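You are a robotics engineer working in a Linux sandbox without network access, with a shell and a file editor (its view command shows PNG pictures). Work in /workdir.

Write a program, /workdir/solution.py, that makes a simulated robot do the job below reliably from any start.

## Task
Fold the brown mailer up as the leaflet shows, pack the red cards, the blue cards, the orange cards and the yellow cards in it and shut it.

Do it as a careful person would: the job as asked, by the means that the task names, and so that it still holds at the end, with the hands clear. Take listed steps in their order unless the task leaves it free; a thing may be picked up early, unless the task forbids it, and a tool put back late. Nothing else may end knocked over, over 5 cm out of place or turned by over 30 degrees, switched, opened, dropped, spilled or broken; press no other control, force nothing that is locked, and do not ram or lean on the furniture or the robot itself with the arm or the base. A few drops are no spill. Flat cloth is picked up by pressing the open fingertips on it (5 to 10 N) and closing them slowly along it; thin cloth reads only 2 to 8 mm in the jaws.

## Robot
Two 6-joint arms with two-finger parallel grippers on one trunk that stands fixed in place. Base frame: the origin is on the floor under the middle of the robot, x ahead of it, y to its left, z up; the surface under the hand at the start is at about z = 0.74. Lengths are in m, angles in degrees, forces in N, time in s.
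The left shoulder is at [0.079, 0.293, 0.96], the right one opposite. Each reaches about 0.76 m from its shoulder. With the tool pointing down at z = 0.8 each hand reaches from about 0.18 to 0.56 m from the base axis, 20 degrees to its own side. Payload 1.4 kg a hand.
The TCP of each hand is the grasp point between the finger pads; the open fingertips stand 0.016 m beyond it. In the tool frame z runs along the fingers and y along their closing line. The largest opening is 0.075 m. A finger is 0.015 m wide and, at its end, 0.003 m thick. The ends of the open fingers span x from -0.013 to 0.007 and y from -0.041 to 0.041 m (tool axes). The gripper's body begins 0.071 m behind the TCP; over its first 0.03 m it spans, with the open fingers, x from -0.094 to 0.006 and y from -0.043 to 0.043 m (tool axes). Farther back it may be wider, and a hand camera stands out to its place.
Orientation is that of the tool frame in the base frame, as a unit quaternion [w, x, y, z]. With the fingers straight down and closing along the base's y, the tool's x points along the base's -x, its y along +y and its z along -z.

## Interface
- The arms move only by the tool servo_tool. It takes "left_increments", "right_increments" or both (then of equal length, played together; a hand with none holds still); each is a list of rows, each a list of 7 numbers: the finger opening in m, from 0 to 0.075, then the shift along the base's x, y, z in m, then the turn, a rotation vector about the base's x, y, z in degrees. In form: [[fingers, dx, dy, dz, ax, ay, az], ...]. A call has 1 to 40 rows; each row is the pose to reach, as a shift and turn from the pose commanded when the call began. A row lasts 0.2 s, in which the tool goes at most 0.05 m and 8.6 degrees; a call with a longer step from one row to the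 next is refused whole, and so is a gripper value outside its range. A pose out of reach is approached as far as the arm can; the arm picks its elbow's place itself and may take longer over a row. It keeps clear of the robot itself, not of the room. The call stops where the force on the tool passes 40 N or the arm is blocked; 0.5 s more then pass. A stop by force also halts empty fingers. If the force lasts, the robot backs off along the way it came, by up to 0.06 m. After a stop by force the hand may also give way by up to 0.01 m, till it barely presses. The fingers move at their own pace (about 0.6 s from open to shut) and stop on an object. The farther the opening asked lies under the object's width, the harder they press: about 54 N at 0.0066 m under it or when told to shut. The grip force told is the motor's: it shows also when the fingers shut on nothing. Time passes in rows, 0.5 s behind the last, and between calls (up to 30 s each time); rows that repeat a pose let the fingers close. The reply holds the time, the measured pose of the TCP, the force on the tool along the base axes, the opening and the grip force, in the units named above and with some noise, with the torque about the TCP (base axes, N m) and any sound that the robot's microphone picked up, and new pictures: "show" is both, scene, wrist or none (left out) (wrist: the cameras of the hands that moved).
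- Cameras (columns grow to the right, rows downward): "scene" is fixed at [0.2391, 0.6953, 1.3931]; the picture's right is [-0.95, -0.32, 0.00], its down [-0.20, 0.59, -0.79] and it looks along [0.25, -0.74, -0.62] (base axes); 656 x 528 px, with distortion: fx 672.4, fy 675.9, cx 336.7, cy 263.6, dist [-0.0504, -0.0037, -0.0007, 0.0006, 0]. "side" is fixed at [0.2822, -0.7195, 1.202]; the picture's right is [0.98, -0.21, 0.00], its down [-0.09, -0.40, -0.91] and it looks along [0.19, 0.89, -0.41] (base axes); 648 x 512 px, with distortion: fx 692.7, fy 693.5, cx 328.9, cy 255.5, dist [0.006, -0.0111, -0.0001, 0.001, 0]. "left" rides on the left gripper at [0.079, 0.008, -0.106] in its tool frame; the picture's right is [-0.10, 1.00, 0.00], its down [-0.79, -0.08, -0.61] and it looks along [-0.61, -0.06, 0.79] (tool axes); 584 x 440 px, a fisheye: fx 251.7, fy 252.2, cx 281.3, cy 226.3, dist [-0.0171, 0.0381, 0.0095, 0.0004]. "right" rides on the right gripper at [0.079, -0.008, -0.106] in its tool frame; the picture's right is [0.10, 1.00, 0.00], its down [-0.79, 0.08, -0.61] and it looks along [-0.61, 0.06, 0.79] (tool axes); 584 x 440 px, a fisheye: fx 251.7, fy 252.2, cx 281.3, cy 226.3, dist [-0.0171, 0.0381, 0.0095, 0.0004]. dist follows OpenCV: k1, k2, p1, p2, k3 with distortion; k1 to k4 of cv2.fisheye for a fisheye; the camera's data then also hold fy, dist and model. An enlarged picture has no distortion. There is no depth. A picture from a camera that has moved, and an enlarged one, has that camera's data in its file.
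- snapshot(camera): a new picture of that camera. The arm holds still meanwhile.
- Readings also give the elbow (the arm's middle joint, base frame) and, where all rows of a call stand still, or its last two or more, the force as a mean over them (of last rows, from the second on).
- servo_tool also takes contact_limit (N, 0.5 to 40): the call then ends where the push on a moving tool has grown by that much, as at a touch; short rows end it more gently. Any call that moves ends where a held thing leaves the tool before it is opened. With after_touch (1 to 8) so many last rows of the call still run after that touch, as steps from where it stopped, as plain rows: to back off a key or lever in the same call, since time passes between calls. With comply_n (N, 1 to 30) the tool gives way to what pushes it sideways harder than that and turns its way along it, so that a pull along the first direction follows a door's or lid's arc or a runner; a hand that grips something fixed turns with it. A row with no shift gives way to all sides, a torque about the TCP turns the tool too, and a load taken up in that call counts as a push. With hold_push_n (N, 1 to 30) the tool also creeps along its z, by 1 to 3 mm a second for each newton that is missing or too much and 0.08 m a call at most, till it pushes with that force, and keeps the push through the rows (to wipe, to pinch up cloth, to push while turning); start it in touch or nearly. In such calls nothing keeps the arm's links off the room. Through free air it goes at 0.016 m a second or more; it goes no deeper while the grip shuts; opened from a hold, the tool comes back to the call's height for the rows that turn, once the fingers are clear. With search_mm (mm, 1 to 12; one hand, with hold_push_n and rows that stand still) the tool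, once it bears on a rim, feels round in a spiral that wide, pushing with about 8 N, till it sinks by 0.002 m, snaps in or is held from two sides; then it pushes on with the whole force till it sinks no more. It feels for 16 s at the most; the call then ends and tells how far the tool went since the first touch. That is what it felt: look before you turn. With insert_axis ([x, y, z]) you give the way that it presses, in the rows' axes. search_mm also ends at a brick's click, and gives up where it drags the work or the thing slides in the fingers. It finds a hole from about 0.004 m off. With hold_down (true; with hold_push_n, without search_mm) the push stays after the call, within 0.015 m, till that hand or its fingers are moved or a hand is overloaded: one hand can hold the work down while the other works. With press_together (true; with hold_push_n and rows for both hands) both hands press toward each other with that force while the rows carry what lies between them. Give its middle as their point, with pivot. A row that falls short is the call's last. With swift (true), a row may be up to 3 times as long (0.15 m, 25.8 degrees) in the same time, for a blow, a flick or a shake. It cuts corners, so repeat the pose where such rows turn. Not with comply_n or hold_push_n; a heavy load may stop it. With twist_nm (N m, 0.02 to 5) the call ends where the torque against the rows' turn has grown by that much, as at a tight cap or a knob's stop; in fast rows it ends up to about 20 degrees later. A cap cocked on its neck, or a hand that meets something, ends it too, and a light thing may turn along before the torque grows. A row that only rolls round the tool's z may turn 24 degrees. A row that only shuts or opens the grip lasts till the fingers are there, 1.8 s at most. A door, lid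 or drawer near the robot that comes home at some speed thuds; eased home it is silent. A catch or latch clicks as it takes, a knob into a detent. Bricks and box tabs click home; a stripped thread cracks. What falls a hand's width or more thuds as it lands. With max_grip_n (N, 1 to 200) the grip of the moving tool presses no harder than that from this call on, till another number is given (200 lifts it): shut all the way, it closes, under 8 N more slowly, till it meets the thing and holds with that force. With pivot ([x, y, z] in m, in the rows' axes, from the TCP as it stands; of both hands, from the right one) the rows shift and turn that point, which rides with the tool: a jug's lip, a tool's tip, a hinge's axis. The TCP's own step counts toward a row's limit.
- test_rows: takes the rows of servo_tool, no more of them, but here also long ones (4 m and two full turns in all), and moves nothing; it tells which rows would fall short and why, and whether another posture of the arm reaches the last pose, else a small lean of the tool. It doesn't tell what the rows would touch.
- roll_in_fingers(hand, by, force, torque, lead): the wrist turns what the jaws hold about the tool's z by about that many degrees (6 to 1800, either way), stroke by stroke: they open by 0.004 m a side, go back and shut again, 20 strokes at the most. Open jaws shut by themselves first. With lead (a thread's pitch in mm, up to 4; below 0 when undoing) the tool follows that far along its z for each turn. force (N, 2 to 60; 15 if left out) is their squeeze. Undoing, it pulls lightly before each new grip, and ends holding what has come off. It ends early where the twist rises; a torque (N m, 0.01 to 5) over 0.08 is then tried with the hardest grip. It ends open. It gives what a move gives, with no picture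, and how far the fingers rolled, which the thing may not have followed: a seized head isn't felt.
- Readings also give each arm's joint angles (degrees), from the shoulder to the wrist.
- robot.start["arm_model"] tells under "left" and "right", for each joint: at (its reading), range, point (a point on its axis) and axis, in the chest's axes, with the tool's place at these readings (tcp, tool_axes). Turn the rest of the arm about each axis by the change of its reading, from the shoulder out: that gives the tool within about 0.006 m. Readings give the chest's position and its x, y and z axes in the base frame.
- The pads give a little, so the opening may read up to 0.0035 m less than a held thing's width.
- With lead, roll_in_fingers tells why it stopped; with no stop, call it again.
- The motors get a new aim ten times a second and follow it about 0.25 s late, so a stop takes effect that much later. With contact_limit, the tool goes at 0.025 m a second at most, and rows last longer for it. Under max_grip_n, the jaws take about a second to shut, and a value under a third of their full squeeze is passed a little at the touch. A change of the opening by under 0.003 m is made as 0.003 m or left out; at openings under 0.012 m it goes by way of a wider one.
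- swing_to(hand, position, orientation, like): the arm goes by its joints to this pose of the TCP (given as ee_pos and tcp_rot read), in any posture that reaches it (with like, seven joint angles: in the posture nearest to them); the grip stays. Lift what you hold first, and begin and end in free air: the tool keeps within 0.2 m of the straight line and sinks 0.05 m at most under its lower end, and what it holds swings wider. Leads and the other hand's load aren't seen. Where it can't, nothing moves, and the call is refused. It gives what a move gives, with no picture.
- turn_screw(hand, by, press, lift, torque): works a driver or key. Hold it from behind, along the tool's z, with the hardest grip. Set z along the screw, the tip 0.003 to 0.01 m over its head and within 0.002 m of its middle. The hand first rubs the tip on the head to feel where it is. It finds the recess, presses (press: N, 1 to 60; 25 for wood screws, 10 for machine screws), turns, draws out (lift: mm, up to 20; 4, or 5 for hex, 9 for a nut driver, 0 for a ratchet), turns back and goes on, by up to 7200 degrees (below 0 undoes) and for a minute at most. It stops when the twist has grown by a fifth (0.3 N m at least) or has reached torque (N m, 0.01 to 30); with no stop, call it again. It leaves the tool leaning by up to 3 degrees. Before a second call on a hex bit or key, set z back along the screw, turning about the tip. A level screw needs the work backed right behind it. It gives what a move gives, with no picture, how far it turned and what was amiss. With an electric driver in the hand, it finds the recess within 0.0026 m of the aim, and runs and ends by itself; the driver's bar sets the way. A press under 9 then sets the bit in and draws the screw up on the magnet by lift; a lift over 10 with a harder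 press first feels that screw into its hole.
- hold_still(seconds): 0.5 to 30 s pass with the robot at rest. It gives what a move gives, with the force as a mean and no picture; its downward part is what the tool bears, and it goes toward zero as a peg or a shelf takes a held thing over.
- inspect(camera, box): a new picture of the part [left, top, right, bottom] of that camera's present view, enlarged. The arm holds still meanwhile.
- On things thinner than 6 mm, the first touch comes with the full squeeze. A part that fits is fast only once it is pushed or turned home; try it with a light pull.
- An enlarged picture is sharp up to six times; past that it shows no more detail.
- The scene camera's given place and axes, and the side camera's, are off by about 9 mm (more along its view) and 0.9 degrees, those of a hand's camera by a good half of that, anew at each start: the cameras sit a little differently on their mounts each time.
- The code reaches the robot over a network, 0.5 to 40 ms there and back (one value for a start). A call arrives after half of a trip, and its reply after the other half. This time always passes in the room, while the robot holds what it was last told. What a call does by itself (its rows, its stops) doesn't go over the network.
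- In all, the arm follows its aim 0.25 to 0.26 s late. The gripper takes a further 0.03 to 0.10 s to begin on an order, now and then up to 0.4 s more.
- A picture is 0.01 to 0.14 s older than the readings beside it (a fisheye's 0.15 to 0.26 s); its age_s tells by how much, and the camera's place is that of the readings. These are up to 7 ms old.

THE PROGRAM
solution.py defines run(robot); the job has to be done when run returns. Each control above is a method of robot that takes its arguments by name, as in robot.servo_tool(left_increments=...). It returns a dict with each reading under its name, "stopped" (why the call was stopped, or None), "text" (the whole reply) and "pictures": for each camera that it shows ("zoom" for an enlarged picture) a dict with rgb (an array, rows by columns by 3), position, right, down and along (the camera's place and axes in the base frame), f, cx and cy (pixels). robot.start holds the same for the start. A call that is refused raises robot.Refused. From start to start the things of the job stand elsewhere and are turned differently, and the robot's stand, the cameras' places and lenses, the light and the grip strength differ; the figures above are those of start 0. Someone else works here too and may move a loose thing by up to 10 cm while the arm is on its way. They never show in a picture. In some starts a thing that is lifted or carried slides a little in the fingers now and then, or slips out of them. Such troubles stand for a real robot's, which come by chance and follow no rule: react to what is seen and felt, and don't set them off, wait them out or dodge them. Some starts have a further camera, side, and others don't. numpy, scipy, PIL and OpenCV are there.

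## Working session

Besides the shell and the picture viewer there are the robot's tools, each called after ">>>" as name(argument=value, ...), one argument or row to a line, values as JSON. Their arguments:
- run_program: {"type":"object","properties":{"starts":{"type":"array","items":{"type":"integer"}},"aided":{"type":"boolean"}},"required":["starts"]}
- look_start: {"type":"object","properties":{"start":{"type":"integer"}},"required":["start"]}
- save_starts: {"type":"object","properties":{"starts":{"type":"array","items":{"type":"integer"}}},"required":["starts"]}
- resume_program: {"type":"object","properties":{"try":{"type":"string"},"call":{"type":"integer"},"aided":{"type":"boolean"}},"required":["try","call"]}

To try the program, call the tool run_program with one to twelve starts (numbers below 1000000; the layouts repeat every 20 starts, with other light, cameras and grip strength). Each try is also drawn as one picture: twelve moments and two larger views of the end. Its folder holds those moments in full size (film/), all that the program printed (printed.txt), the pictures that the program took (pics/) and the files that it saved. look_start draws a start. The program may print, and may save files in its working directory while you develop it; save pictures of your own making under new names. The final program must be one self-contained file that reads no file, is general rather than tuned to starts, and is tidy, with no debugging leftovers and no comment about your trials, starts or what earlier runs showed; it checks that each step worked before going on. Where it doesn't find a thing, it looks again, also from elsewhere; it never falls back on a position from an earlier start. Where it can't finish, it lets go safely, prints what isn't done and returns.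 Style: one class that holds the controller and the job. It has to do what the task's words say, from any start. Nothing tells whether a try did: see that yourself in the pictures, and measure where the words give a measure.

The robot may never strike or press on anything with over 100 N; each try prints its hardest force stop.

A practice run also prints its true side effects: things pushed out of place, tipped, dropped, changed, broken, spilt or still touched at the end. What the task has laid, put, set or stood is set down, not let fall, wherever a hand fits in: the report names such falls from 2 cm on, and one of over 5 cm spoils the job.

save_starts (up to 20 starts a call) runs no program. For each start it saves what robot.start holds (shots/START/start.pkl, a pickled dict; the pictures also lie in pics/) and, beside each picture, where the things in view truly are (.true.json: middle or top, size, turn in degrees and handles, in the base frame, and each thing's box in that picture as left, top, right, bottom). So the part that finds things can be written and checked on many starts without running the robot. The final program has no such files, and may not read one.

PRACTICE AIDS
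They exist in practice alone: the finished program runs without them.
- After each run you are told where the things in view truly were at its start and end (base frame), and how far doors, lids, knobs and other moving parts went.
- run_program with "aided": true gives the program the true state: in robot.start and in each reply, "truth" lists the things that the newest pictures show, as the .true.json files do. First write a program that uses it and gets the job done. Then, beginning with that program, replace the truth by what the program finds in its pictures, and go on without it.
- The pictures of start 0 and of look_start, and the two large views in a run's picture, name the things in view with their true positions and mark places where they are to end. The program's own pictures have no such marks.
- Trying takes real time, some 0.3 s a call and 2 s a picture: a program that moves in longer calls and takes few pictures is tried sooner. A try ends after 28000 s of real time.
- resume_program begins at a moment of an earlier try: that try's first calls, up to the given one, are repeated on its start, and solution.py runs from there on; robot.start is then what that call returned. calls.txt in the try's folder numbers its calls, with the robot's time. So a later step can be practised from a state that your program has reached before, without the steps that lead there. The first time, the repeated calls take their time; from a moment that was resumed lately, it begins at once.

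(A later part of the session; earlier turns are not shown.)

```bash
cd /workdir && sed -n 1,330p src/30_fold*
```

```text
    # ---- Holding ----

    def place(self, way):
        return apply(inv(self.box) @ way.pose, TIP)

    def raised(self, way, height):
        """The way point lifted to a height, and drawn in where the arm is stretched."""
        return self.shifted(way, max(0, height - self.place(way)[2]) * (W - np.clip(way.pose[0, 3] / 150 - 3.2, 0, 0.7) * U))

    def route(self, s, way, height, wide=None):
        """Way points that rise to a height, go round the mailer that wide, and come down to the way point."""
        ways = [self.raised(self.goal[s], height), self.raised(way, height)]
        if wide:
            ways[1:1] = [self.shifted(w, max(0, wide - s * self.place(w)[1]) * s * V) for w in ways]
        return ways + [way]

    def hold_down(self, s, spot, R, span=0, slant=20, force=20.0):
        way = self.way([*spot, HALF], R, span, CORNER)
        self.move({s: self.route(s, self.shifted(way, 16 * W - slant * U), 75) + [self.shifted(way, 9 * W)]})
        self.press(s, way, force)

    def press(self, s, way, force):
        """Presses down with a force, or with less where the arm's reading of it nears the limit."""
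        self.move({s: [way, self.shifted(way, push=-16 * W)]}, speed=60)
        reading = np.linalg.norm(self.reading[HAND[s] + '_wrist_force'])
        self.note('press', reading) if reading > 22 else 0
        self.move({s: self.shifted(way, push=-min(force, 16 + max(0, 31 - reading)) * W)}, speed=60)

    def lift_off(self, s, slant=12):
        here = self.shifted(self.goal[s])
        self.move({s: [here, here, self.shifted(here, 12 * W)]}, speed=80)
        above = self.shifted(here, 75 * W - slant * U)
        self.move({s: [self.shifted(here, 18 * W - slant * U), above, self.shifted(above, max(0, 130 - s * self.place(here)[1]) * s * V)]})

    def park(self, *hands, ahead=0):
        """Takes hands up beside the mailer, where their cameras see all of it."""
        x, y = np.clip(self.box[:2, 3], (300, -60), (400, 70))
        ways = {}
        for s in hands:
            R = lean(s, 0, 25, 50 + ahead / 2)
            ways[s] = self.route(s, Way(pose(R, [x - 20 + ahead, y + s * 165, TABLE + 150] - R @ TIP), 75, np.zeros(3)), 150)
        self.move(ways, speed=160, rest=1)

    # ---- Creasing ----

    def pinch_up(self, s, edge, inward, R, length, force, angle):
        """Raises a flat panel with one hand: one fingertip presses on the card beyond the crease while
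        the other squeezes the panel's edge and rolls it up. Tells whether the edge stayed on the pad."""
        across = V * np.sign(inward @ R[:, 1])
        foot = edge + (length + 74) / 2 * inward + HALF * W

        def at(a, grip, push=0.0):
            reach = foot - edge - length * ((1 - cos(a)) * inward + sin(a) * W) + HALF * W
            span = 75 if grip == 75 else np.linalg.norm(reach)
            roll = rot(np.cross(W, inward) * np.arctan2(-reach[2], reach @ inward))
            way = self.way(foot, roll @ R, grip, CORNER + across * span / 2, -push * W)
            return way._replace(at=CORNER + across * span / 5)

        self.move({s: self.route(s, self.shifted(at(0, 75), 10 * W), 75)})
        self.settle(s)
        self.move({s: [at(0, 75), at(0, 75, force)]}, speed=50, rest=1)
        self.move({s: at(0, 20, force)}, speed=400, rest=7, max_grip_n=0.55 * force)
        first = self.opening(s)
        if first > length:
            self.move({s: [at(a, 20, force) for a in np.linspace(0, angle, 5)[1:]]}, speed=18, rest=2)
        held = first > length and self.opening(s) > length - 6
        self.note('pinch', first, self.opening(s), self.tip(s, CORNER - across * self.opening(s) / 2)[2])
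        self.move({s: self.goal[s]._replace(grip=75)}, speed=400, rest=3, max_grip_n=200)
        loose = self.shifted(self.goal[s])
        self.move({s: [loose, self.shifted(loose, 12 * W - 6 * inward), self.shifted(at(8, 75), 40 * W - 8 * inward)]}, speed=80)
        return held

    def bend(self, s, panel, at, first, most, limit=14.0, by_side=True, by_edge=0, braced=False):
        """Folds a crease with the way points at(angle), where the finger lies over the panel's side edge
        or its far edge. The arm is soft, so at each step it pushes as hard as it was pushed back at
        the last, square to the contact so as not to slip. Up to the angle `by_edge` the pad bears on
        the bare edge, and leads by force rather than by place. Where the work is `braced`, the hand
        that holds it pushes against the other. Gives the angle reached."""
        axis, reached, force, hold = PANELS[panel].axis, first, 0.0, self.goal[-s]
        self.move({s: at(first)}, speed=60)
        for _ in range(30):
            step, extra = (5, 1.2) if reached < by_edge else (np.clip((most - reached) / 3, 5, 12), 0)
            angle = reached + step
            way, T = at(angle), panel_poses({**self.angles, panel: angle})[panel]
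            normal, outward = T[:3, 2], T[:3, :3] @ np.cross(W, axis)
            edge = outward if by_side else T[:3, :3] @ axis
            finger = unit(np.cross(np.cross(edge, self.box[:3, :3].T @ way.pose[:3, 2]), edge))
            push = unit(normal - 0.1 * outward - 0.8 * min(0, normal @ finger) * finger)
            ways = {s: self.shifted(way, push=(force + extra) * push)}
            if braced:
                ways[-s] = hold._replace(push=hold.push - ways[s].push * (0.7, 0.7, 0))
            self.move(ways, speed=70)
            lever = (apply(inv(T), self.place(way)) - PANELS[panel].point) @ np.cross(W, axis)
            lag = (self.place(way) - self.tip(s)) @ push / (push @ normal)
            reached, force = max(reached, angle - np.degrees(lag / max(lever, 35))), max(0, self.load(s) @ push)
            self.angles[panel] = max(first, 0.654 * reached - 8)
            self.trace(panel, reached, force, T[:3, :3].T @ (self.tip(s) - self.place(way)))
            if reached > most - 3 or force > limit:
                break
        return reached

    def set_crease(self, s, panel, at, first, most, rest, away, **options):
        """Folds a crease, holds it so that it springs back less, and takes the finger away."""
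        hold = self.goal[-s]
        most = self.bend(s, panel, at, first, most, **options)
        self.move({s: self.goal[s]._replace(push=0.75 * self.goal[s].push), -s: hold._replace(push=(hold.push + self.goal[-s].push) / 2)})
        self.peek('pressed', at=(100, 0, 20))
        self.dwell()
        back = [at(a) for a in np.linspace(max(most, rest), rest, 7)]
        self.move({s: back + [self.shifted(back[-1], away)], -s: hold}, speed=80)

    def fold_over(self, s, panel, crease, length, R, hold, most):
        """Gets a pad behind a panel's raised edge and folds the panel over while the other hand holds:
        first by its edge, then by its face."""
        inward, first = np.cross(PANELS[panel].axis, W), max(12, self.angles[panel] - 15)
        pad, slope = TIP - V * 20 * np.sign(inward @ R[:, 1]), np.degrees(np.arcsin(inward @ R[:, 2]))
        lowest = np.clip(length * sin(self.angles[panel]) - 11, 2, 8)

        def at(a):
            along, normal = sin(a) * W - cos(a) * inward, -sin(a) * inward - cos(a) * W
            bite = 14 * (sin(slope) * inward - cos(slope) * W if a < 90 - slope else -along)
            place = crease + length * along + HALF * normal + bite
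            return self.way(place + max(0, lowest - place[2]) * W, R, 40, pad)

        self.move({s: self.route(s, self.shifted(at(first), 25 * W - 18 * inward), 45) + [self.shifted(at(first), 4 * W - 10 * inward)]}, speed=90)
        self.hold_down(-s, *hold)
        self.move({s: self.shifted(at(first), -6 * inward)}, speed=60)
        self.set_crease(s, panel, at, first, most, 60, 48 * W - 8 * inward, by_side=False, by_edge=40, braced=True)
        self.lift_off(-s)

    def dwell(self):
        """Card that is held folded springs back less."""
        self.reading = self.robot.hold_still(seconds=30)

    def make_room(self, s):
        """Takes the other hand out to its own side."""
        other = self.goal[-s]
        rise, shift = max(0, 85 - self.place(other)[2]) * W, max(0, 190 + s * self.place(other)[1]) * -s * V
        self.move({-s: [self.shifted(other, rise), self.shifted(other, rise + shift)]})

    def pinch_panel(self, name, s, edge, inward, R, length, force, angle):
        self.arrange()
        self.make_room(s)
        first = max(0, self.angles.get(name, 0))
        held = self.pinch_up(s, edge, inward, R, length, force, min(45, angle - first))
        self.angles[name] = first + (12 if held else 3)
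        self.look(name)

    def lift_panel(self, name, least, *pinch):
        """Gets a flat panel's edge off the table, so that a finger finds room under it."""
        self.insist(lambda: self.angles.get(name, 0) > least, lambda _: self.pinch_panel(name, *pinch), 'a panel does not come off the table', 5)

    def crease_wing(self, s, most):
        name = 'wing', s
        self.lift_panel(name, 6, s, np.array([200, s * 130, 0]), -s * V, lean(s, 0, 33), 48, 20, 36)
        self.fold_over(s, name, np.array([200, s * 82, 0]), 48, lean(s, 20, 33), ((185, -s * 26), lean(-s, 22, 25)), most)
        self.look(name)

    def lift_side(self, s):
        self.lift_panel(('inner', s), 8.5, s, np.array([0, s * 213.2, 0]), -s * V, lean(s, 0, 15), 59, 20, 45)

    def crease_front_wall(self, s, most):
        """This long crease gives way with a snap: a second pinch takes it past that, before the soft arm pushes it."""
        pinch = s, np.array([-121.7, s * 40, 0]), U, lean(s, 0, 20, 90), 57.7, 26
        self.lift_panel('front', 6, *pinch, 40)
        if self.angles['front'] < 20:
            self.pinch_panel('front', *pinch, self.angles['front'] + 42)
        self.fold_over(s, 'front', np.array([-64, s * 22, 0]), 57.7, lean(s, -18, 38, 90), ((23, -s * 30), lean(-s, -2, 36, 90), 0, 0, 25), most)
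        self.angles.update({('front ear', s): -8, ('front ear', -s): -8})
        self.look('front', ('front ear', s), ('front ear', -s))

    def slide(self, target):
        """Draws the blank over the table with a fingertip on each side wall, or on the base where that is
        raised; but not so far that a finger would press beyond the table's edge."""
        def point(s):
            if self.angles.get(('outer', s), 0) > 20:
                return np.array([-14, s * 34, HALF])
            x = apply(self.box, s * 135 * V)[0]
            return np.array([np.clip(max(285 - x, min(self.edge + 50 - target[0, 3], 400 - x)), 10, 52), s * 135, HALF])

        def spot(s, box, height=0.0, push=(0, 0, 0)):
            R = lean(s, 0, 4, 80) if point(s)[0] > 0 else box[:3, :3] @ lean(s, 0, 28, 84)
            return Way(pose(R, apply(box, point(s) + height * W) - R @ TIP), 0, np.array(push, float))

        press, short = -13 * W, max(0, *(self.edge + 45 - apply(target, point(s))[0] for s in HAND))
        target = pose(np.eye(3), short * U) @ target
        self.move({s: self.route(s, spot(s, self.box, 9), 75) for s in HAND})
        self.move({s: [spot(s, self.box), spot(s, self.box, 0, press)] for s in HAND}, speed=40, rest=1)
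        drag = {s: press + 6 * unit((spot(s, target).pose - spot(s, self.box).pose)[:3, 3] + 1e-6) for s in HAND}
        self.move({s: [spot(s, blend(self.box, target, t), 0, drag[s]) for t in np.linspace(0, 1, 5)] for s in HAND}, speed=60, rest=1)
        self.catch_up(*HAND)
        self.move({s: [spot(s, target, 0, press), spot(s, target), spot(s, target, 75)] for s in HAND}, speed=80)
        self.box = target

    def sweep(self, panel, angle, spot, R, gap=0.0, grip=0.0, finger=(1, -1)):
        """The way point behind a panel whose crease is at that angle."""
        return self.against({**self.angles, panel: angle}, panel, spot, R, grip, finger, gap)

    def above_table(self, way, height=1.5):
        low = apply(inv(self.box) @ way.pose, finger_points(way.grip))[:, 2].min()
        return way._replace(pose=self.shifted(way, max(0, height - HALF - low) * W).pose)

    def wing_grip(self, s, grip=0.0, back=0.0, pitch=0.0, rise=0.0, force=0.0):
        """The way point astride an upright wing, for the back wall's angle and the lid's pitch; the force bends the wall."""
        lid = panel_poses({'back': back, 'lid': pitch - back})['lid']
        way = self.way(apply(lid, (148, s * (82 + 15 * cos(self.angles['wing', s])), 19.5 + rise)), lid[:3, :3] @ lean(s), grip, np.zeros(3), force * (cos(back) * W - sin(back) * U))
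        return way._replace(at=apply(inv(way.pose) @ self.box @ lid, (105, s * (82 - 35 * sin(back)), 0)))

    def crease_flap(self, s, most):
        """One hand lifts a flat lid by its wing, so that the other gets a finger under the flap."""
        def at(a, gap=0.0):
            spot = np.interp(a, [25, 90], [285, 280]), s * np.interp(a, [15, 50, 150], [60, 57, 52])
            R, grip = lean(s, np.interp(a, [50, 130], [62, 45]), 18), np.interp(a, [100, 140], [40, 0])
            return self.above_table(self.sweep('flap', a, spot, R, gap, grip, (s,)))

        first = max(15, self.angles.get('flap', 0))
        start = at(first, gap=1)
        self.move({s: self.route(s, self.shifted(start, 22 * s * V + 5 * W), 75, 130)})
        if self.angles.get('flap', 0) < 15:
            self.move({-s: self.route(-s, self.wing_grip(-s, 40, rise=58), 62) + [self.wing_grip(-s, 40)]})
            self.move({-s: self.wing_grip(-s)}, speed=60, rest=4)
            self.move({-s: self.wing_grip(-s, pitch=2.5, rise=15)}, speed=60, rest=1)
            self.peek('lifted', at=(200, 0, 20))
            self.move({s: start}, speed=50, rest=1)
            self.peek('under', at=(200, 0, 20))
            self.move({-s: [self.wing_grip(-s, grip, pitch=2, rise=9) for grip in (0, 30)]}, speed=60, rest=2)
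            self.peek('freed', at=(200, 0, 20))
            self.move({-s: self.wing_grip(-s, 30, rise=62)})
        self.hold_down(-s, (197, s * 15), lean(-s, 28, 28), slant=0, force=24)
        self.peek('held', at=(200, 0, 20))
        self.set_crease(s, 'flap', at, first, most, 45, 50 * s * V + 50 * W, braced=True)
        self.lift_off(-s)
        self.look('flap')

    def crease_back_wall(self, s, most):
        """Takes the lid by a wing and carries it over the base, nearly level: that folds the back wall
        forward and the lid back, out of the hands' way. Then draws the blank to the station."""
        at = partial(self.wing_grip, s)
        R, first = lean(-s, 12, 34, 90), self.angles.get('back', 0)
        pitch = first + self.angles.get('lid', 0)
        self.move({s: self.route(s, at(40, first, pitch, 58), 62) + [at(40, first, pitch)]})
        self.hold_down(-s, (-22, -s * 21), R, slant=0, force=26)
        self.move({s: at(0, first, pitch)}, speed=60, rest=4)
        self.note('wing grip', self.opening(s))
        arc = np.linspace(first, most, 10)[1:]
        force = np.interp(arc, [30, 70], [9.5, 7.3])
        self.move({s: [at(0, a, a / 12, 0, f) for a, f in zip(arc, force)],
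                   -s: [self.shifted(self.goal[-s], push=0.85 * f * sin(a) * U - 26 * W) for a, f in zip(arc, force)]}, speed=60, rest=2)
        self.peek('z')
        self.dwell()
        self.move({s: [at(0, a, 12) for a in np.linspace(most, 92, 5)], -s: self.shifted(self.goal[-s], push=-18 * W)}, speed=60, rest=2)
        self.lift_off(-s, slant=0)
        self.make_room(s)
        self.angles.update(back=88, lid=-75)
        self.box = self.far
        self.move({s: at(0, 92, 12)}, speed=70, rest=2)
        self.move({s: at(30, 92, 12)}, speed=100, rest=2)
        self.move({s: at(30, 92, 12, 55)})
        self.angles.update({'back': 75, 'lid': -70, ('back ear', s): -10, ('back ear', -s): -10})
        self.look('back', 'lid', ('back ear', s), ('back ear', -s))

    def crease_ear(self, s, end, most):
        """Folds an ear in past the right angle; `end` is 1 at the back and -1 at the front."""
        name = ('back ear' if end > 0 else 'front ear', s)

        def at(a, gap=0.0):
            R = lean(s, 52, 32) if end > 0 else lean(s, np.interp(a, [100, 140], [-12, 0]), 38, 90)
            higher = max(0, 76 - self.angles['back']) / 2 if end > 0 and a < 10 else 0
            return self.above_table(self.sweep(name, a, (end * 87 + higher, s * 135), R, gap), 5)

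        first = self.angles.get(name, 0)
        start = at(first, gap=13)
        self.hold_base(-s)
        self.move({s: self.route(s, self.shifted(start, 30 * s * V + 25 * W), 85, 175) + [start]})
        self.set_crease(s, name, at, first, most, 65, 45 * s * V + 25 * W, limit=6)
        self.lift_off(-s, slant=0)
        self.look(name, name[0].split()[0], 'lid')

    def hold_base(self, s):
        self.hold_down(s, (-14, s * 34), lean(s, 0, 28, 84), slant=0, force=18)

    def hold_ear(self, s):
        """Takes a back ear and presses it onto the base, which sets the back wall upright."""
        ear, first = ('back ear', s), self.angles['back']

        def at(a, grip=0.0, down=0.0):
            place = apply(panel_poses({**self.angles, 'back': a})[ear], (92, s * 130, 0))
            return self.way(place, turn(V, 90 - a) @ lean(s, 0, 32, 90 - self.angles[ear]), grip, TIP, -down * W)

        self.move({s: self.route(s, self.shifted(at(first, 36), 42 * W), 90)})
        self.settle(s)
        self.move({s: at(first, 36)}, speed=80)
        self.move({s: at(first)}, speed=60, rest=3)
        self.move({s: [at(a, 0, 5) for a in np.linspace(first, 90, 4)] + [at(90, 0, 16)]}, speed=50)
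        self.angles['back'] = 90
        self.note('ear grip', self.opening(s))

    def stand_front(self, s):
        """Nudges the front wall upright, or its ear would prop up the side wall's top."""
        at = partial(self.sweep, 'front', spot=(-107, s * 28), R=lean(s, -10, 36, 90))
        start = at(self.angles['front'], gap=10)
        self.move({s: self.route(s, start, 85)})
        self.move({s: self.shifted(at(94), push=1.2 * U)}, speed=50)
        self.dwell()
        self.peek('front', half=130, at=(-30, 0, 40))
        self.move({s: start}, speed=50)
        self.angles['front'] = 88

    def on_wall(self, s, down):
        """The way point with the upper finger pressing on a side wall's top, and the lower one beside the wall."""
        pad = TIP - s * V * 21
        return self.way((32, s * 77, 54), lean(s, 61, 9), 42, pad, -down * (W + 0.06 * s * V))._replace(at=pad - 12 * W)

    def show(self, s, tag):
        self.note(self.tip(s, TIP - s * V * self.opening(s) / 2), self.load(s), self.tip(-s, TIP - s * V * self.opening(-s) / 2), self.opening(-s), self.heard)
        self.peek(None, half=130, at=(0, s * 40, 50), cams=CFG.get('cams', ('scene', 'side')))
        self.tell(tag, s)

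    def raise_side(self, s):
        """Swings a side wall up against the ears and bends its top over them. Tells whether the finger ends on that top."""
        outer, top, inner = (('outer', s), ('top', s), ('inner', s))
        first, curl, skew = self.angles.get(outer, 0), self.angles.get(top, 0) + self.angles[inner], 0 if self.locked else 0.2

        def behind(angle, over=0.0, inward=0.0, down=0.0):
            R, grip = lean(s, np.interp(angle, [0, 20, 80], [32, 44, 59]), 8), np.interp(angle, [60, 90], [0, 48])
            if curl < 70:
                spot = np.interp(angle, [30, 90], [0, 30]), s * np.interp(angle, [0, 30, 70], [206, 194, 170])
                way = self.against({outer: angle, top: over, inner: curl + min(angle, 5)}, inner, spot, R, grip, (-s,))
            else:
                way = self.against({outer: angle}, outer, (30, s * (141 - over / 4)), R, min(42, 3 * max(0, over - 6)), (-s,))
```

```bash
cd /workdir && sed -n 331,640p src/30_fold*
```

```text
            return self.shifted(self.above_table(way, 2), push=inward * (skew * U - s * V) - down * W)

        ready = self.shifted(behind(first), (12 + first / 3) * s * V)
        self.move({s: self.route(s, self.shifted(ready, 6 * s * V + 6 * W), 85, 200) + [ready]})
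        self.settle(s)
        self.bend(s, outer, lambda a: behind(a, min(a, 6)), first, 84, 8, by_side=False)
        self.show(s, 'risen')
        stages = (15, 7, 4), (30, 6, 9), (50, 3 if curl < 70 else 6, 11), (70, 1 if curl < 70 else 5, 12)
        self.move({s: [behind(90, *stage) for stage in stages] + [self.on_wall(s, 12)]}, speed=40, rest=1)
        self.show(s, 'over')
        _, v, w = self.tip(s, TIP - s * V * 21)
        on_top = s * v < 84 and w > 43 or MOCK
        self.angles.update({outer: 50, top: 50, inner: 65} if on_top else {outer: 45})
        return on_top

    def latch_side(self, s):
        """The far hand leaves its hold and pinches the side wall flat; the near hand presses the tabs
        into their slots. Tells whether they clicked."""
        def astride(v, w, down=0.0, gap=0.0):
            grip = 94.8 - v + gap
            return self.way((-16, s * v, w), lean(s, 0, 34), grip, TIP - s * V * grip / 2, -down * W)

        loose, self.heard = self.shifted(self.goal[-s]), []
        free = loose._replace(grip=30) if self.place(loose)[2] > 10 else loose
        rise = (85 - self.place(loose)[2]) * W
        self.move({-s: [loose, loose, free, free, self.shifted(free, 15 * W), self.shifted(free, rise), astride(20, 85, gap=-30), astride(62, 76, gap=10)]}, speed=80)
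        self.show(s, 'above')
        self.settle(-s)
        self.move({-s: [astride(62, 50, 2, 8), astride(63, 38, 6, 3), astride(65, 24, 4, 1), astride(68, 9, 3, 1)],
                   s: [self.on_wall(s, down) for down in (12, 12, 8, 4)]}, speed=40, rest=1)
        for down in (9, 15, 21):
            if self.tip(-s)[2] > 16:
                self.show(s, 'stuck')
                self.move({-s: astride(66, 9, down, 2)}, speed=40, rest=2)
        self.show(s, 'down')
        self.move({-s: [astride(68, 9, 3, 1), astride(76, 8, 1), astride(85.8, 8)], s: self.on_wall(s, 1)}, speed=30)
        for rest in (3, 10):
            for force, grip in ((3, 0), (16, 0), (20, 12), (25, 12), (29, 12)):
                self.move({s: self.on_wall(s, force), -s: self.goal[-s]._replace(grip=grip)}, speed=60, rest=rest)
                self.show(s, 'press %d' % force)
                if len(self.heard) > 1 and grip or self.opening(-s) < 5 or CFG.get('fail', 0) and force == 16 and CFG.pop('fail'):
                    return bool(self.heard)
        return bool(self.heard)

    def build_side(self, s):
        self.arrange()
        if self.angles.get(('outer', s), 0) < 20:
            self.crease_ears([s], 76)
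        if self.locked:
            self.hold_base(-s)
        else:
            self.hold_ear(-s)
            self.stand_front(s)
            self.look('front', hands=[s])
        if not self.raise_side(s):
            raise Stopped('a side wall did not come up')
        latched = self.latch_side(s) or MOCK
        free = self.shifted(self.goal[-s], grip=30 if latched else 60)
        self.move({-s: free, s: self.on_wall(s, 6)}, speed=100, rest=3, max_grip_n=200)
        self.move({-s: [self.shifted(free, 70 * W - 16 * U), self.shifted(free, 75 * W - 16 * U - 120 * s * V)]}, speed=80)
        loose = self.on_wall(s, 0)
        self.move({s: [loose, loose, self.shifted(loose, 9 * W + 8 * s * V), self.shifted(loose, 25 * W + 70 * s * V)]}, speed=80)
        walls = 'front', 'back', *((name, s) for name in ('outer', 'top', 'inner', 'front ear', 'back ear'))
        if latched:
            self.locked.update(dict.fromkeys(walls, 90))
            self.angles.update(self.locked)
        self.look(*(name for name in walls if name not in self.locked), 'lid')

    def wall_grip(self, s, ahead, grip, rise=0.0, down=0.0):
        return self.way((-27 - rise / 4, s * 90, 42 + rise), lean(s, 0, ahead), grip, TIP, -down * W)

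    def hold_side(self, s):
        self.move({s: self.route(s, self.wall_grip(s, 25, 30, 35), 85) + [self.wall_grip(s, 25, 30)]})
        self.move({s: self.wall_grip(s, 25, 0)}, speed=80, rest=3)

    def carry_box(self, s, station):
        self.hold_side(s)
        self.box = station
        self.move({s: self.wall_grip(s, 25, 0)}, speed=60, rest=2)
        self.move({s: self.wall_grip(s, 25, 30)}, speed=80, rest=2)

    def lid_push(self, s, a, gap=0.0):
        spot = np.interp(a, [-30, 10], [208, 225]), s * np.interp(a, [-20, 30], [62, 30])
        return self.sweep('lid', a, spot, lean(s, np.interp(a, [0, 30, 70], [58, 50, 35]), 12), gap)

    def raise_lid(self, s, most=28):
        """One hand holds a side wall while the other swings the lid up and past upright."""
        first = self.angles['lid']
        start, free, held = self.lid_push(s, first, gap=8), self.wall_grip(-s, 52, 30), self.wall_grip(-s, 52, 0)
        self.move({-s: free, s: self.route(s, self.shifted(start, 50 * s * V), 85, 170) + [start]})
        self.move({-s: [held, held, self.shifted(held, push=-8 * W)]}, speed=80, rest=2)
        self.bend(s, 'lid', partial(self.lid_push, s), first, most, 6)
        self.peek('raised', half=150, at=(0, 0, 80))
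        self.move({s: [self.lid_push(s, most), self.lid_push(s, -10)]}, speed=80)
        self.move({-s: [held, free, free, self.shifted(free, 26 * W - 24 * U), self.shifted(free, 34 * W - 24 * U - 60 * s * V)]}, speed=80)
        self.angles['lid'] = 3

    def hold_wall(self, s, force=24):
        way = self.way((-8, s * 91, 59.8), lean(s, 32, 10), 0, CORNER + s * 2.5 * V)
        self.move({s: [self.shifted(way, 20 * W + 50 * s * V), self.shifted(way, 7 * W)]}, speed=80, rest=1)
        self.settle(s)
        self.press(s, way, force)

    def bend_lid(self, s, most=76):
        self.set_crease(s, 'lid', partial(self.lid_push, s), 0, most, 22, 50 * W + 60 * s * V, limit=6)

    def ridge_grip(self, s, lid, flap, grip, out):
        """The way point with one fingertip on the lid and the other on the flap, astride their crease."""
        poses = panel_poses({**self.angles, 'lid': lid, 'flap': flap})
        (along, _, up), (down, _, front) = -poses['lid'][:3, :3].T, poses['flap'][:3, :3].T * [[1], [1], [-1]]
        R = lean(s, out, 28, 90)
        span = grip * R[:, 1] * np.sign(R[0, 1])
        behind, _ = np.linalg.lstsq(np.c_[along, -down], span + HALF * (front - up), rcond=None)[0]
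        return self.way(apply(poses['lid'], (246.6, 0, 0)) + behind * along + HALF * up - span / 2, R, grip, CORNER)

    def follow(self, s, ways, hold):
        """Goes through way points against a force: at each, the soft arm pushes as hard as it was pushed
        back, and the hand at the way point `hold` pushes against it."""
        for way in ways:
            for _ in range(4):
                push = self.load(s) * (1, 0, 1)
                pushing = self.shifted(way, push=push * 11 / max(11, np.linalg.norm(push)))
                self.move({s: pushing, -s: hold._replace(push=hold.push - pushing.push * (0.7, 0.7, 0))}, speed=40)
                if np.linalg.norm(self.lag(s)[::2]) < 4:
                    break

    def shut_lid(self, s, flap=112):
        def show(tag):
            self.note(self.tip(s) - self.place(self.goal[s]), self.load(s))
            self.peek(tag, half=130, at=(0, 0, 80))

        hold, start = self.goal[-s], self.ridge_grip(s, self.angles['lid'], max(62, self.angles['flap']), 50, 5)
        self.move({s: self.route(s, self.shifted(start, 25 * W), 175)})
        self.move({s: start}, speed=40)
        self.follow(s, [self.ridge_grip(s, *stage) for stage in ((45, 75, 47, 0), (50, 90, 45, -5), (54, 102, 43, -10), (57, flap, 42, -13))], hold)
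        show('bent in')
        if self.angles['lid'] < 45 and not (self.load(s)[0] > 1.2 or MOCK):
            raise Stopped('the lid slipped out of the fingers')
        self.follow(s, [self.ridge_grip(s, a, flap, 42, -15) for a in (63, 68)], hold)
        show('at wall')
        self.follow(s, [self.ridge_grip(s, *stage) for stage in ((73, 106, 42, -15), (77, 98, 42, -13), (79, 88, 44, -9))], hold)
        show('entered')

        def on_lid(a, force, out=3):
            R = lean(s, out, 28, 90)
            lid = panel_poses({**self.angles, 'lid': a})['lid']
            return self.way(apply(lid, (209, 0, -HALF)), R, 60, CORNER + V * np.sign(R[0, 1]) * 30, force * lid[:3, 2])

        self.move({s: on_lid(80, 4, -5), -s: hold}, speed=40, rest=2)
        show('let go')
        for force in (5, 9, 14):
            self.move({s: on_lid(90, force)}, speed=40, rest=3)
            show('press %d' % force)
            if self.lag(s)[2] > 14:
                raise Stopped('the finger is not on the lid')
        self.dwell()
        up = self.shifted(on_lid(90, 0), 80 * W + 20 * U)
        self.move({s: [on_lid(90, 0), up, self.shifted(up, 190 * s * V)]}, speed=60)
        self.angles.update(dict.fromkeys(('lid', 'flap', ('wing', LEFT), ('wing', RIGHT)), 90))
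        self.peek('shut', half=150, at=(0, 0, 80))

    # ---- The job ----

    def insist(self, done, attempt, failure, tries=4):
        for count in range(tries):
            if done():
                return
            try:
                attempt(count)
            except Stopped as stop:
                self.note('STOPPED', stop)
                self.back_off()
                self.look(*self.loose_creases())
        if not done():
            raise Setback(failure)

    def back_off(self):
        """Sets a held pack down, lets go, and draws the hands back along their fingers and up."""
        for s in HAND:
            if self.goal[s].grip == 0 and self.holds_pack(s):
                with suppress(Stopped):
                    self.move({s: self.shifted(self.goal[s], (4 - self.tip(s)[2]) * W)}, speed=25, contact_limit=6)
        for _ in range(3):
            loose = {s: Way(self.tool(s), min(75, self.opening(s) + 12), np.zeros(3)) for s in HAND}
            back = {s: way._replace(pose=way.pose @ pose(np.eye(3), -35 * W)) for s, way in loose.items()}
            with suppress(Stopped):
                self.move(loose, speed=80, rest=3, max_grip_n=200)
                self.move({s: [way, self.shifted(way, max(0, 120 - self.place(way)[2]) * W)] for s, way in back.items()}, speed=60)
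                return

    def at_station(self):
        off, (shift, angle) = inv(self.station) @ self.box, (36, 10) if self.locked else (14, 4)
        return np.linalg.norm(off[:2, 3]) < shift and off[0, 0] > cos(angle)

    def arrange(self):
        """Brings the mailer to its station, and clears the table round it while a side wall lies flat."""
        built = [s for s in HAND if ('outer', s) in self.locked]

        def attempt(_):
            if built:
                self.carry_box(built[0], self.station)
            else:
                self.slide(self.station)
            self.look()
            clear()

        def clear():
            if len(built) < 2:
                self.clear_table()

        clear()
        self.insist(self.at_station, attempt, 'the mailer does not slide into reach', 5)

    def crease(self, name, least, fold, most):
        """Folds a crease, farther each time, till it stays at the least angle."""
        def attempt(count):
            self.arrange()
            fold(most + 5 * count)

        self.insist(lambda: self.angles.get(name, 0) >= least, attempt, 'a crease does not stay folded')

    def crease_lid(self):
        self.crease(('wing', LEFT), 83, partial(self.crease_wing, LEFT), 155)
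        self.crease('flap', 58, partial(self.crease_flap, RIGHT), 108)
        self.crease(('wing', RIGHT), 83, partial(self.crease_wing, RIGHT), 155)

    def crease_walls(self):
        self.station = self.borne
        self.crease('back', 55, partial(self.crease_back_wall, LEFT), 144)
        self.station = self.far
        self.crease('front', 75, partial(self.crease_front_wall, RIGHT), 152)
        for s in HAND:
            self.lift_side(s)

    def crease_ears(self, sides=HAND, least=86):
        for s in sides:
            for end, name in ((-1, 'front ear'), (1, 'back ear')):
                self.crease((name, s), least, partial(self.crease_ear, s, end), 157)

    def build_sides(self, sides=(RIGHT, LEFT)):
        for s in sides:
            self.insist(lambda: ('outer', s) in self.locked, lambda _: self.build_side(s), 'a side wall does not latch')

    def pack_all(self):
        def attempt(colour, count):
            if colour not in self.packs or count % 4 == 3:
                self.packs.pop(colour, None)
                self.look_inside()
                self.park(*HAND)
                self.find_packs([view for *_, view in self.tour(LOOKOUTS[-5:])])
                self.look()
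                return
            self.arrange()
            T = self.packs[colour]
            handy, taken = self.handy(self.side_of(T)), grown(footprint(panel_corners(self.box, self.angles)), 50)
            approach = grown(footprint([[T[:2, 3], T[:2, 3] - (120, 0), handy]]), 45)
            if self.pack(colour):
                self.tidy()
            elif self.shift_pack(colour, taken, handy) or self.evict(taken | approach, [colour]):
                self.look()
            else:
                self.packs.pop(colour)

        for colour in COLOURS:
            self.insist(lambda: colour in self.packed, partial(attempt, colour), f'the {colour} cards are not in the mailer', 11)

    def close_box(self):
        def swing_up(_):
            self.carry_box(LEFT, self.station)
            self.raise_lid(RIGHT)
            self.look('lid')

        def shut(count):
            self.hold_wall(LEFT)
            self.look('lid', hands=[RIGHT])
            if self.angles['lid'] < 20:
                self.bend_lid(RIGHT)
                self.look('lid', hands=[RIGHT])
            self.shut_lid(RIGHT)
            self.lift_off(LEFT, slant=0)
            self.dwell()
            self.look('lid')

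        self.station = pose(turn(W, -22), self.far[:3, 3])
        self.insist(lambda: self.angles['lid'] > -10 and self.at_station(), swing_up, 'the lid does not stay up')
        self.insist(lambda: self.angles['lid'] > 86, shut, 'the lid does not stay shut', 5)

    def fold_up(self):
        self.survey(self.calibrate())
        self.look()
        self.crease_lid()
        self.crease_walls()
        self.crease_ears()
        self.build_sides()

    def run(self):
        steps = {'folding the mailer up': self.fold_up, 'packing the cards': self.pack_all, 'shutting the mailer': self.close_box}
        for done, step in enumerate(steps.values()):
            try:
                step()
            except (Setback, self.robot.Refused) as reason:
                with suppress(self.robot.Refused):
                    self.back_off()
                print(f'Stopped: {reason}. Not done: {", ".join(list(steps)[done:])}.')
                return
        print('The mailer is folded up, packed and shut.')
```

```bash
cd /workdir && cat src/25_pack*; cat full.sh; cat b.sh
```

```text
    # ---- Packs ----

    def obstacles(self, but):
        """Maps of how high things stand within reach of a finger and of the hand's bulk, without one pack."""
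        things = panel_corners(self.box, self.angles) + [pack_corners(T) for colour, T in self.packs.items() if colour != but]
        heights = np.max([self.ground] + [footprint([P]) * (P[:, 2].max() - TABLE) for P in things], 0)
        return [TABLE + cv2.dilate(heights, cv2.getStructuringElement(cv2.MORPH_ELLIPSE, (n, n))) for n in (3, 13)]

    def passable(self, s, ways, obstacles):
        """Whether the arm can go through the way points with its hand clear of things."""
        poses = [blend(a.pose, b.pose, t) for a, b in zip([self.goal[s]] + ways, ways) for t in (1 / 3, 2 / 3, 1)]
        fingers = finger_points(ways[-1].grip)[::3]
        for T in poses[::-1]:
            F, B = apply(T, fingers), apply(T, BULK[:, :3])
            if (F[:, 2] < on_map(obstacles[0], F)).any() or (B[:, 2] - BULK[:, 3] < on_map(obstacles[1], B) + 5).any():
                return False
        q, (low, high) = self.joints(s), self.arm[s]['range'].T
        for T in poses:
            q, reached = self.solve(s, T, q)
            if not reached or (np.minimum(q - low, high - q) < JOINT_MARGIN).any():
                return False
        return True

    def side_of(self, T):
        return LEFT if T[1, 3] > self.station[1, 3] else RIGHT

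    def grasp(self, s, T, tilt, grip=59.0):
        """The way point with the fingers astride a pack, leaning along it."""
        R = T[:3, :3] @ lean(s, 0, tilt)
        return Way(pose(R, apply(T, 3 * W) - R @ (TIP - 6 * W)), grip, np.zeros(3))

    def reach(self, s, T, tilt):
        grasp = self.grasp(s, T, tilt)
        return self.route(s, self.shifted(grasp, 26 * W), 150) + [grasp]

    def grasps(self, T, tilts, obstacles):
        """The hands, the pack's poses (it is the same after half a turn) and the tilts that would do."""
        for s in (self.side_of(T), -self.side_of(T)):
            for tilt in tilts:
                for held in sorted((T, nudged(T, 180 * np.r_[0, 0, 0, W])), key=lambda T: -T[0, 0] + s * T[1, 0]):
                    if self.passable(s, self.reach(s, held, tilt), obstacles):
                        yield s, held, tilt

    def busy(self):
        """Where the blank and the hands need the table while the mailer is folded."""
        x, y = self.near[:2, 3]
        zones = (200, 468, -228, 228), (360, 420, -262, 262), (200, 515, -158, 158), (200, x + 325, -155, 0), (200, 800, -120, 120)
        sweep = [P for t in np.linspace(0, 1, 5) for P in panel_corners(blend(self.box, self.station, t), self.angles)]
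        return footprint([[(a, y + b) for a in zone[:2] for b in zone[2:]] for zone in zones] + sweep) > 0

    def spots(self, s, taken, toward):
        """Poses for a pack on the free table: near a point, and turned so that the hand can lean outward."""
        free = grown(self.table, -4) & ~grown(taken | (self.ground > 0), 6) & (GRID[..., 0] > 360)
        outline = PACK * [(x, y, 0) for x in np.linspace(-1, 1, 7) for y in np.linspace(-1, 1, 5)]
        places, found = GRID[::2, ::2][free[::2, ::2]] + PACK[2] * W, []
        for swing in range(-30, 91, 15):
            R = turn(W, -s * swing)
            fit = places[on_map(free, places[:, None] + outline @ R.T).all(1)]
            cost = np.linalg.norm(fit[:, :2] - toward, axis=1) + 0.3 * abs(swing) + np.maximum(0, fit[:, 0] - 580 + abs(swing))
            found += [(cost[i], pose(R, fit[i])) for i in np.argsort(cost)[:150:6]]
        return [P for _, P in sorted(found, key=lambda spot: spot[0])]

    def pick(self, colour, s, held, tilt):
        """Tells whether the pack was still there and is now in the fingers."""
        self.make_room(s)
        *ways, above, _ = self.reach(s, held, tilt)
        self.move({s: ways + [self.raised(above, 62)]}, speed=160, rest=1)
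        if not self.find_packs([self.view(s)], [colour], 40):
            return False
        T = self.packs[colour]
        T = T if T[:3, 0] @ held[:3, 0] > 0 else nudged(T, 180 * np.r_[0, 0, 0, W])
        self.note('pick', colour, s, tilt, (T - held)[:2, 3])
        obstacles = self.obstacles(colour)
        grasps = [self.grasp(s, T, tilt, grip) for grip in (74, 66, 59)]
        clear = [way for way in grasps if self.passable(s, [self.shifted(way, 18 * W), way], obstacles)]
        if not clear and np.linalg.norm(apply(T, 30 * U) - apply(held, 30 * U)) > 12:
            return False
        grasp = (clear + grasps[-1:])[0]
        self.move({s: [self.goal[s]._replace(grip=grasp.grip), self.shifted(grasp, 18 * W)]}, speed=80, rest=1)
        self.settle(s, 2)
        self.move({s: grasp}, speed=50, rest=1)
        self.settle(s, 2.5)
        self.note('grasp', grasp.grip, self.lag(s))
        if self.lag(s)[2] > -9:
            self.move({s: grasp._replace(grip=0)}, speed=400, rest=6, max_grip_n=12)
        if self.holds_pack(s):
            self.move({s: self.shifted(self.goal[s], 26 * W)}, speed=60)
            return True
        on_edge, above = 12 < self.opening(s) < 24, self.shifted(grasp, 30 * W)
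        self.move({s: [grasp] * 4 + [above]}, speed=100, max_grip_n=200)
        if on_edge:
            self.move({s: above._replace(pose=nudged(above.pose, [0, -s * (grasp.grip / 2 + 16), 0, 0, 0, 0]))}, speed=40, rest=2)
        return False

    def holds_pack(self, s):
        self.note('opening', self.opening(s))
        return 38 < self.opening(s) < 52

    def set_down(self, s, carry, down):
        """Carries a pack through the way points and lays it down unless it has left the fingers. If something
        is in its way, lays it back where it was; tells whether nothing was."""
        start = self.goal[s]
        self.move({s: carry}, speed=100, rest=1)
        free = self.settle(s) < 12
        if not free:
            self.move({s: carry[::-1] + [start]}, speed=100, rest=1)
            down = [self.shifted(start, -26 * W)]
        if self.holds_pack(s):
            self.move({s: down + [self.shifted(down[-1], push=-1.5 * W)]}, speed=40, rest=1)
        self.let_go(s)
        return free

    def let_go(self, s):
        free = self.shifted(self.goal[s], grip=52)
        self.move({s: free}, speed=400, rest=3, max_grip_n=200)
        self.move({s: free._replace(pose=free.pose @ pose(np.eye(3), -70 * W))}, speed=70)

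    def shift_pack(self, colour, taken, toward):
        """Moves a pack off the taken part of the table, toward a point. Tells whether there was a way."""
        obstacles = self.obstacles(colour)
        taken = taken | covered([T for name, T in self.packs.items() if name != colour], 8)
        grasps = list(islice(self.grasps(self.packs[colour], TILTS, obstacles), 3))
        for s, held, tilt in grasps:
            reach = self.reach(s, held, tilt)
            for spot in self.spots(s, taken, toward):
                down = self.grasp(s, spot, tilt)
                if self.passable(s, reach + [reach[-2], self.shifted(down, 26 * W), down], obstacles):
                    self.note('shift', colour, held[:2, 3], spot[:2, 3], np.degrees(rotvec(spot[:3, :3])[2]))
                    carry = [self.shifted(down, rise * W, 0) for rise in (26, 10)]
                    if self.pick(colour, s, held, tilt) and self.set_down(s, carry, [down._replace(grip=0)]):
                        self.packs[colour] = spot
                    return True
        return not grasps and self.drag_pack(colour, obstacles)

    def touch(self, s, T, tilt, beyond, rise=0.0):
        """The way point with the fingertip's lowest corner on a pack, that far beyond its middle."""
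        R = lean(s, *tilt)
        return Way(pose(R, T[:3, 3] + (beyond, 0, PACK[2] + rise) - R @ (TIP - np.clip(R[2] * (15, 5, 0), -6, 6))), 0)

    def touches(self, s, colour, obstacles):
        """The tilts and spots that would do: first those tried least, near the middle, that do not stretch the arm."""
        def cost(how):
            elbow = np.degrees(self.solve(s, self.touch(s, T, *how).pose, self.joints(s))[0][2])
            return 20 * self.drags.count((colour, how[0])) - 2 * how[1] - min(elbow, 50)

        T, ways = self.packs[colour], product(DRAG_TILTS, (3, -5, -12))
        return sorted((how for how in ways if self.passable(s, self.route(s, self.touch(s, T, *how, 10), 150), obstacles)), key=cost)

    def plan_drag(self, s, colour, obstacles):
        """How to touch a pack and the pose that it can be drawn to, or None."""
        def distance(P):
            return np.linalg.norm(P[:2, 3] - self.handy(s))

        T = self.packs[colour]
        here, inland, touches = covered([T], 8), grown(self.table, -12), self.touches(s, colour, obstacles)
        goals = [nudged(T, [*far * turn(W, a)[0], 0, 0, 0]) for far in range(30, 210, 25) for a in range(0, 360, 10)]
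        for goal in sorted(goals, key=distance)[:120]:
            track, heading = footprint([np.r_[pack_corners(T), pack_corners(goal)]]) > here, unit((goal - T)[:3, 3])
            if (obstacles[0][track] > TABLE).any() or not inland[covered([goal])].all():
                continue
            if distance(goal) > distance(T) - 40 and not any(self.grasps(goal, TILTS, obstacles)):
                continue
            for how in touches:
                stays_flat = (np.abs((how[1] * U + 11 * heading) @ T[:3, :3]) < PACK - 5).all()
                if stays_flat and self.passable(s, self.route(s, self.touch(s, T, *how, 10), 150) + [self.touch(s, goal, *how, 10)], obstacles):
                    self.note('plan', colour, T[:2, 3], goal[:2, 3], how)
                    return how, goal

    def drag_pack(self, colour, obstacles):
        """Looks closely at a pack that no hand can grasp, and draws it into the open. Tells whether there was a way."""
        s = self.side_of(self.packs[colour])
        plan = self.plan_drag(s, colour, obstacles)
        if not plan:
            return False
        self.make_room(s)
        above = self.touch(s, self.packs[colour], *plan[0], 10)
        self.move({s: self.route(s, self.raised(above, 55), 150)}, speed=160, rest=1)
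        if self.find_packs([self.view(s)], [colour], 40):
            how, goal = self.plan_drag(s, colour, obstacles) or plan
            self.note('drag', colour)
            self.drags.append((colour, how[0]))
            self.drag(s, self.touch(s, self.packs[colour], *how), self.touch(s, goal, *how), 5, 0 if how[0] == plan[0][0] else 150)
            self.packs[colour] = goal
        return True

    def drag(self, s, on, there, force, height):
        """Comes from a height, presses a fingertip on a pack and draws it along."""
        press = -force * W
        pull = press + 0.55 * force * unit((there.pose - on.pose)[:3, 3])
        self.move({s: self.route(s, self.shifted(on, 10 * W), height)}, speed=100, rest=1)
        self.settle(s, 3)
        self.move({s: [on, on._replace(push=press), on._replace(push=pull), there._replace(push=pull)]}, speed=50, rest=1)
        if self.lag(s)[2] < 7:
            self.catch_up(s)
        self.move({s: [there._replace(push=press), there, there, self.shifted(there, 30 * W)]}, speed=50)

    def handy(self, s):
        """Where a hand picks up best."""
        return 430, self.station[1, 3] + s * 200

    def lying_on(self, taken):
        """The packs that lie on a part of the table, the farthest first."""
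        found = [colour for colour, T in self.packs.items() if (covered([T]) & grown(taken, -4)).any()]
        return sorted(found, key=lambda colour: -self.packs[colour][0, 3])

    def evict(self, taken, but=()):
        """Moves one of the packs off a part of the table. Tells whether there was a way."""
        return any(self.shift_pack(colour, taken, self.packs[colour][:2, 3]) for colour in self.lying_on(taken) if colour not in but)

    def clear_table(self):
        """Moves the packs that lie in the way of the folding; where there is no room, first their neighbours."""
        for _ in range(10):
            busy = self.busy()
            crowding = self.lying_on(busy)
            movable = (self.packs[colour] for colour in crowding if any(self.grasps(self.packs[colour], TILTS, self.obstacles(colour))))
            wanted = (spot for T in movable for spot in self.spots(self.side_of(T), busy, T[:2, 3])[:40])
            if not (self.evict(busy) or any(self.evict(busy | covered([spot], 10), crowding) for spot in wanted)):
                self.note('left crowding', list(crowding)) if crowding else 0
                return
            self.look()

    def look_inside(self):
        """Finds the packs in the box from above it."""
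        s = LEFT if self.box[1, 3] > 0 else RIGHT
        self.make_room(s)
        self.move({s: self.route(s, self.way((-95, 0, 215), lean(s, 0, 16, 25), 75, self.mount[s][:3, 3]), 115)}, rest=1)
        view, floor = self.view(s), footprint(panel_corners(self.box, {})[:1]) > 0
        self.log('inside', ([(view.picture, view.eye, view.play)], self.box, dict(self.angles), ()))
        for colour in COLOURS:
            T = None if MOCK else find_pack([view], colour, floor)
            if T is not None and on_map(floor, T[:3, 3]):
                self.packed[colour] = inv(self.box) @ T
                self.packs.pop(colour, None)
        self.park(*HAND)
        self.note('inside', *[(c, T[:2, 3].round().tolist(), round(np.degrees(np.arctan(-T[0, 0] / T[1, 0])))) for c, T in self.packed.items()])

    def pack(self, colour):
        """Lays a pack in its quarter of the box. Tells whether a hand could get at it."""
        u, side, roll = QUARTERS[colour]
        for s, held, tilt in self.grasps(self.packs[colour], PACKING_TILTS, self.obstacles(colour)):
            def at(u, v, rise, roll=roll):
                T = pose(turn(V, roll) @ turn(W, -s * 90), [u, v, HALF + PACK[2] * cos(roll) + PACK[1] * sin(abs(roll)) + rise])
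                return self.grasp(s, self.box @ T, tilt, 0)

            carry = [at(0, s * 200, 26, 0), at(0, s * 165, 74, 0), at(u / 2, side * 41, 70), at(u, side * 41, 24)]
            if self.pick(colour, s, held, tilt) and self.set_down(s, carry, [at(u, side * 41, 4), at(u, side * 33, 0)]):
                self.look()
                self.look_inside()
                if MOCK: self.packed[colour] = pose(np.eye(3), [u + 11, side * 50, 10.5]); self.packs.pop(colour)
            else:
                self.look()
            return True
        return False

    def tidy(self):
        """Draws packs to their places in the box if they lie in the way of the next, the wings or the flap."""
        for colour, T in list(self.packed.items()):
            u, s, roll = QUARTERS[colour]
            if abs(T[0, 3] - u - 2) > 9 or abs(s * T[1, 3] - 34) > 10:
                self.note('tidy', colour)
                R = turn(V, roll) @ lean(s, 0, 26, 90)
                on, there = (self.way([*spot, HALF + 2 * PACK[2]], R, 0, CORNER) for spot in (T[:2, 3], (u, s * 35)))
                self.hold_side(-s)
                self.drag(s, on, there, 4, 115)
                self.move({-s: self.wall_grip(-s, 25, 30)}, speed=80, rest=2)
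                self.look()
                self.look_inside()
                if MOCK: self.packed[colour] = pose(np.eye(3), [u, s * 35, 10.5])

#!/bin/bash
# full.sh truth [first step index] [last] [resume json]
python3 - "$@" <<'P'
import sys,json,subprocess
S=["j.find_blank()","j.survey(j.calibrate())","j.look()","@cal","j.arrange()","@arr","j.crease((\"wing\", LEFT), 83, partial(j.crease_wing, LEFT), 155)","@wing","j.crease_lid()","@lid","j.crease_walls()","@walls","j.crease_ears()","@ears","j.build_sides([RIGHT])","@side1","j.build_sides([LEFT])","@side2","j.pack_all()","@packed","j.close_box()","@end"]
a=sys.argv[1:]; cfg={}
if a[0]=='mock': S=["print(j.robot._r.tag);j.survey(0)"]+S[2:]
else: cfg['truth']=int(a[0]); cfg.update(json.loads(__import__('os').environ.get('X','{}')))
if len(a)>1 and a[1]!='-': S=S[:S.index('@'+a[1])+1]
if len(a)>2: cfg['resume']=[[x.split(':')[0].replace('_','_start'),x.split(':')[1]] for x in a[2:]]
subprocess.run(['./b.sh',json.dumps({**cfg,'steps':S})])
P
#!/bin/bash
# usage: b.sh 'json cfg'
cd /workdir/src && echo "$1" > cfg.json && cat [0-8]*.py 90_dev.py > ../solution.py && python3 -m py_compile ../solution.py
```

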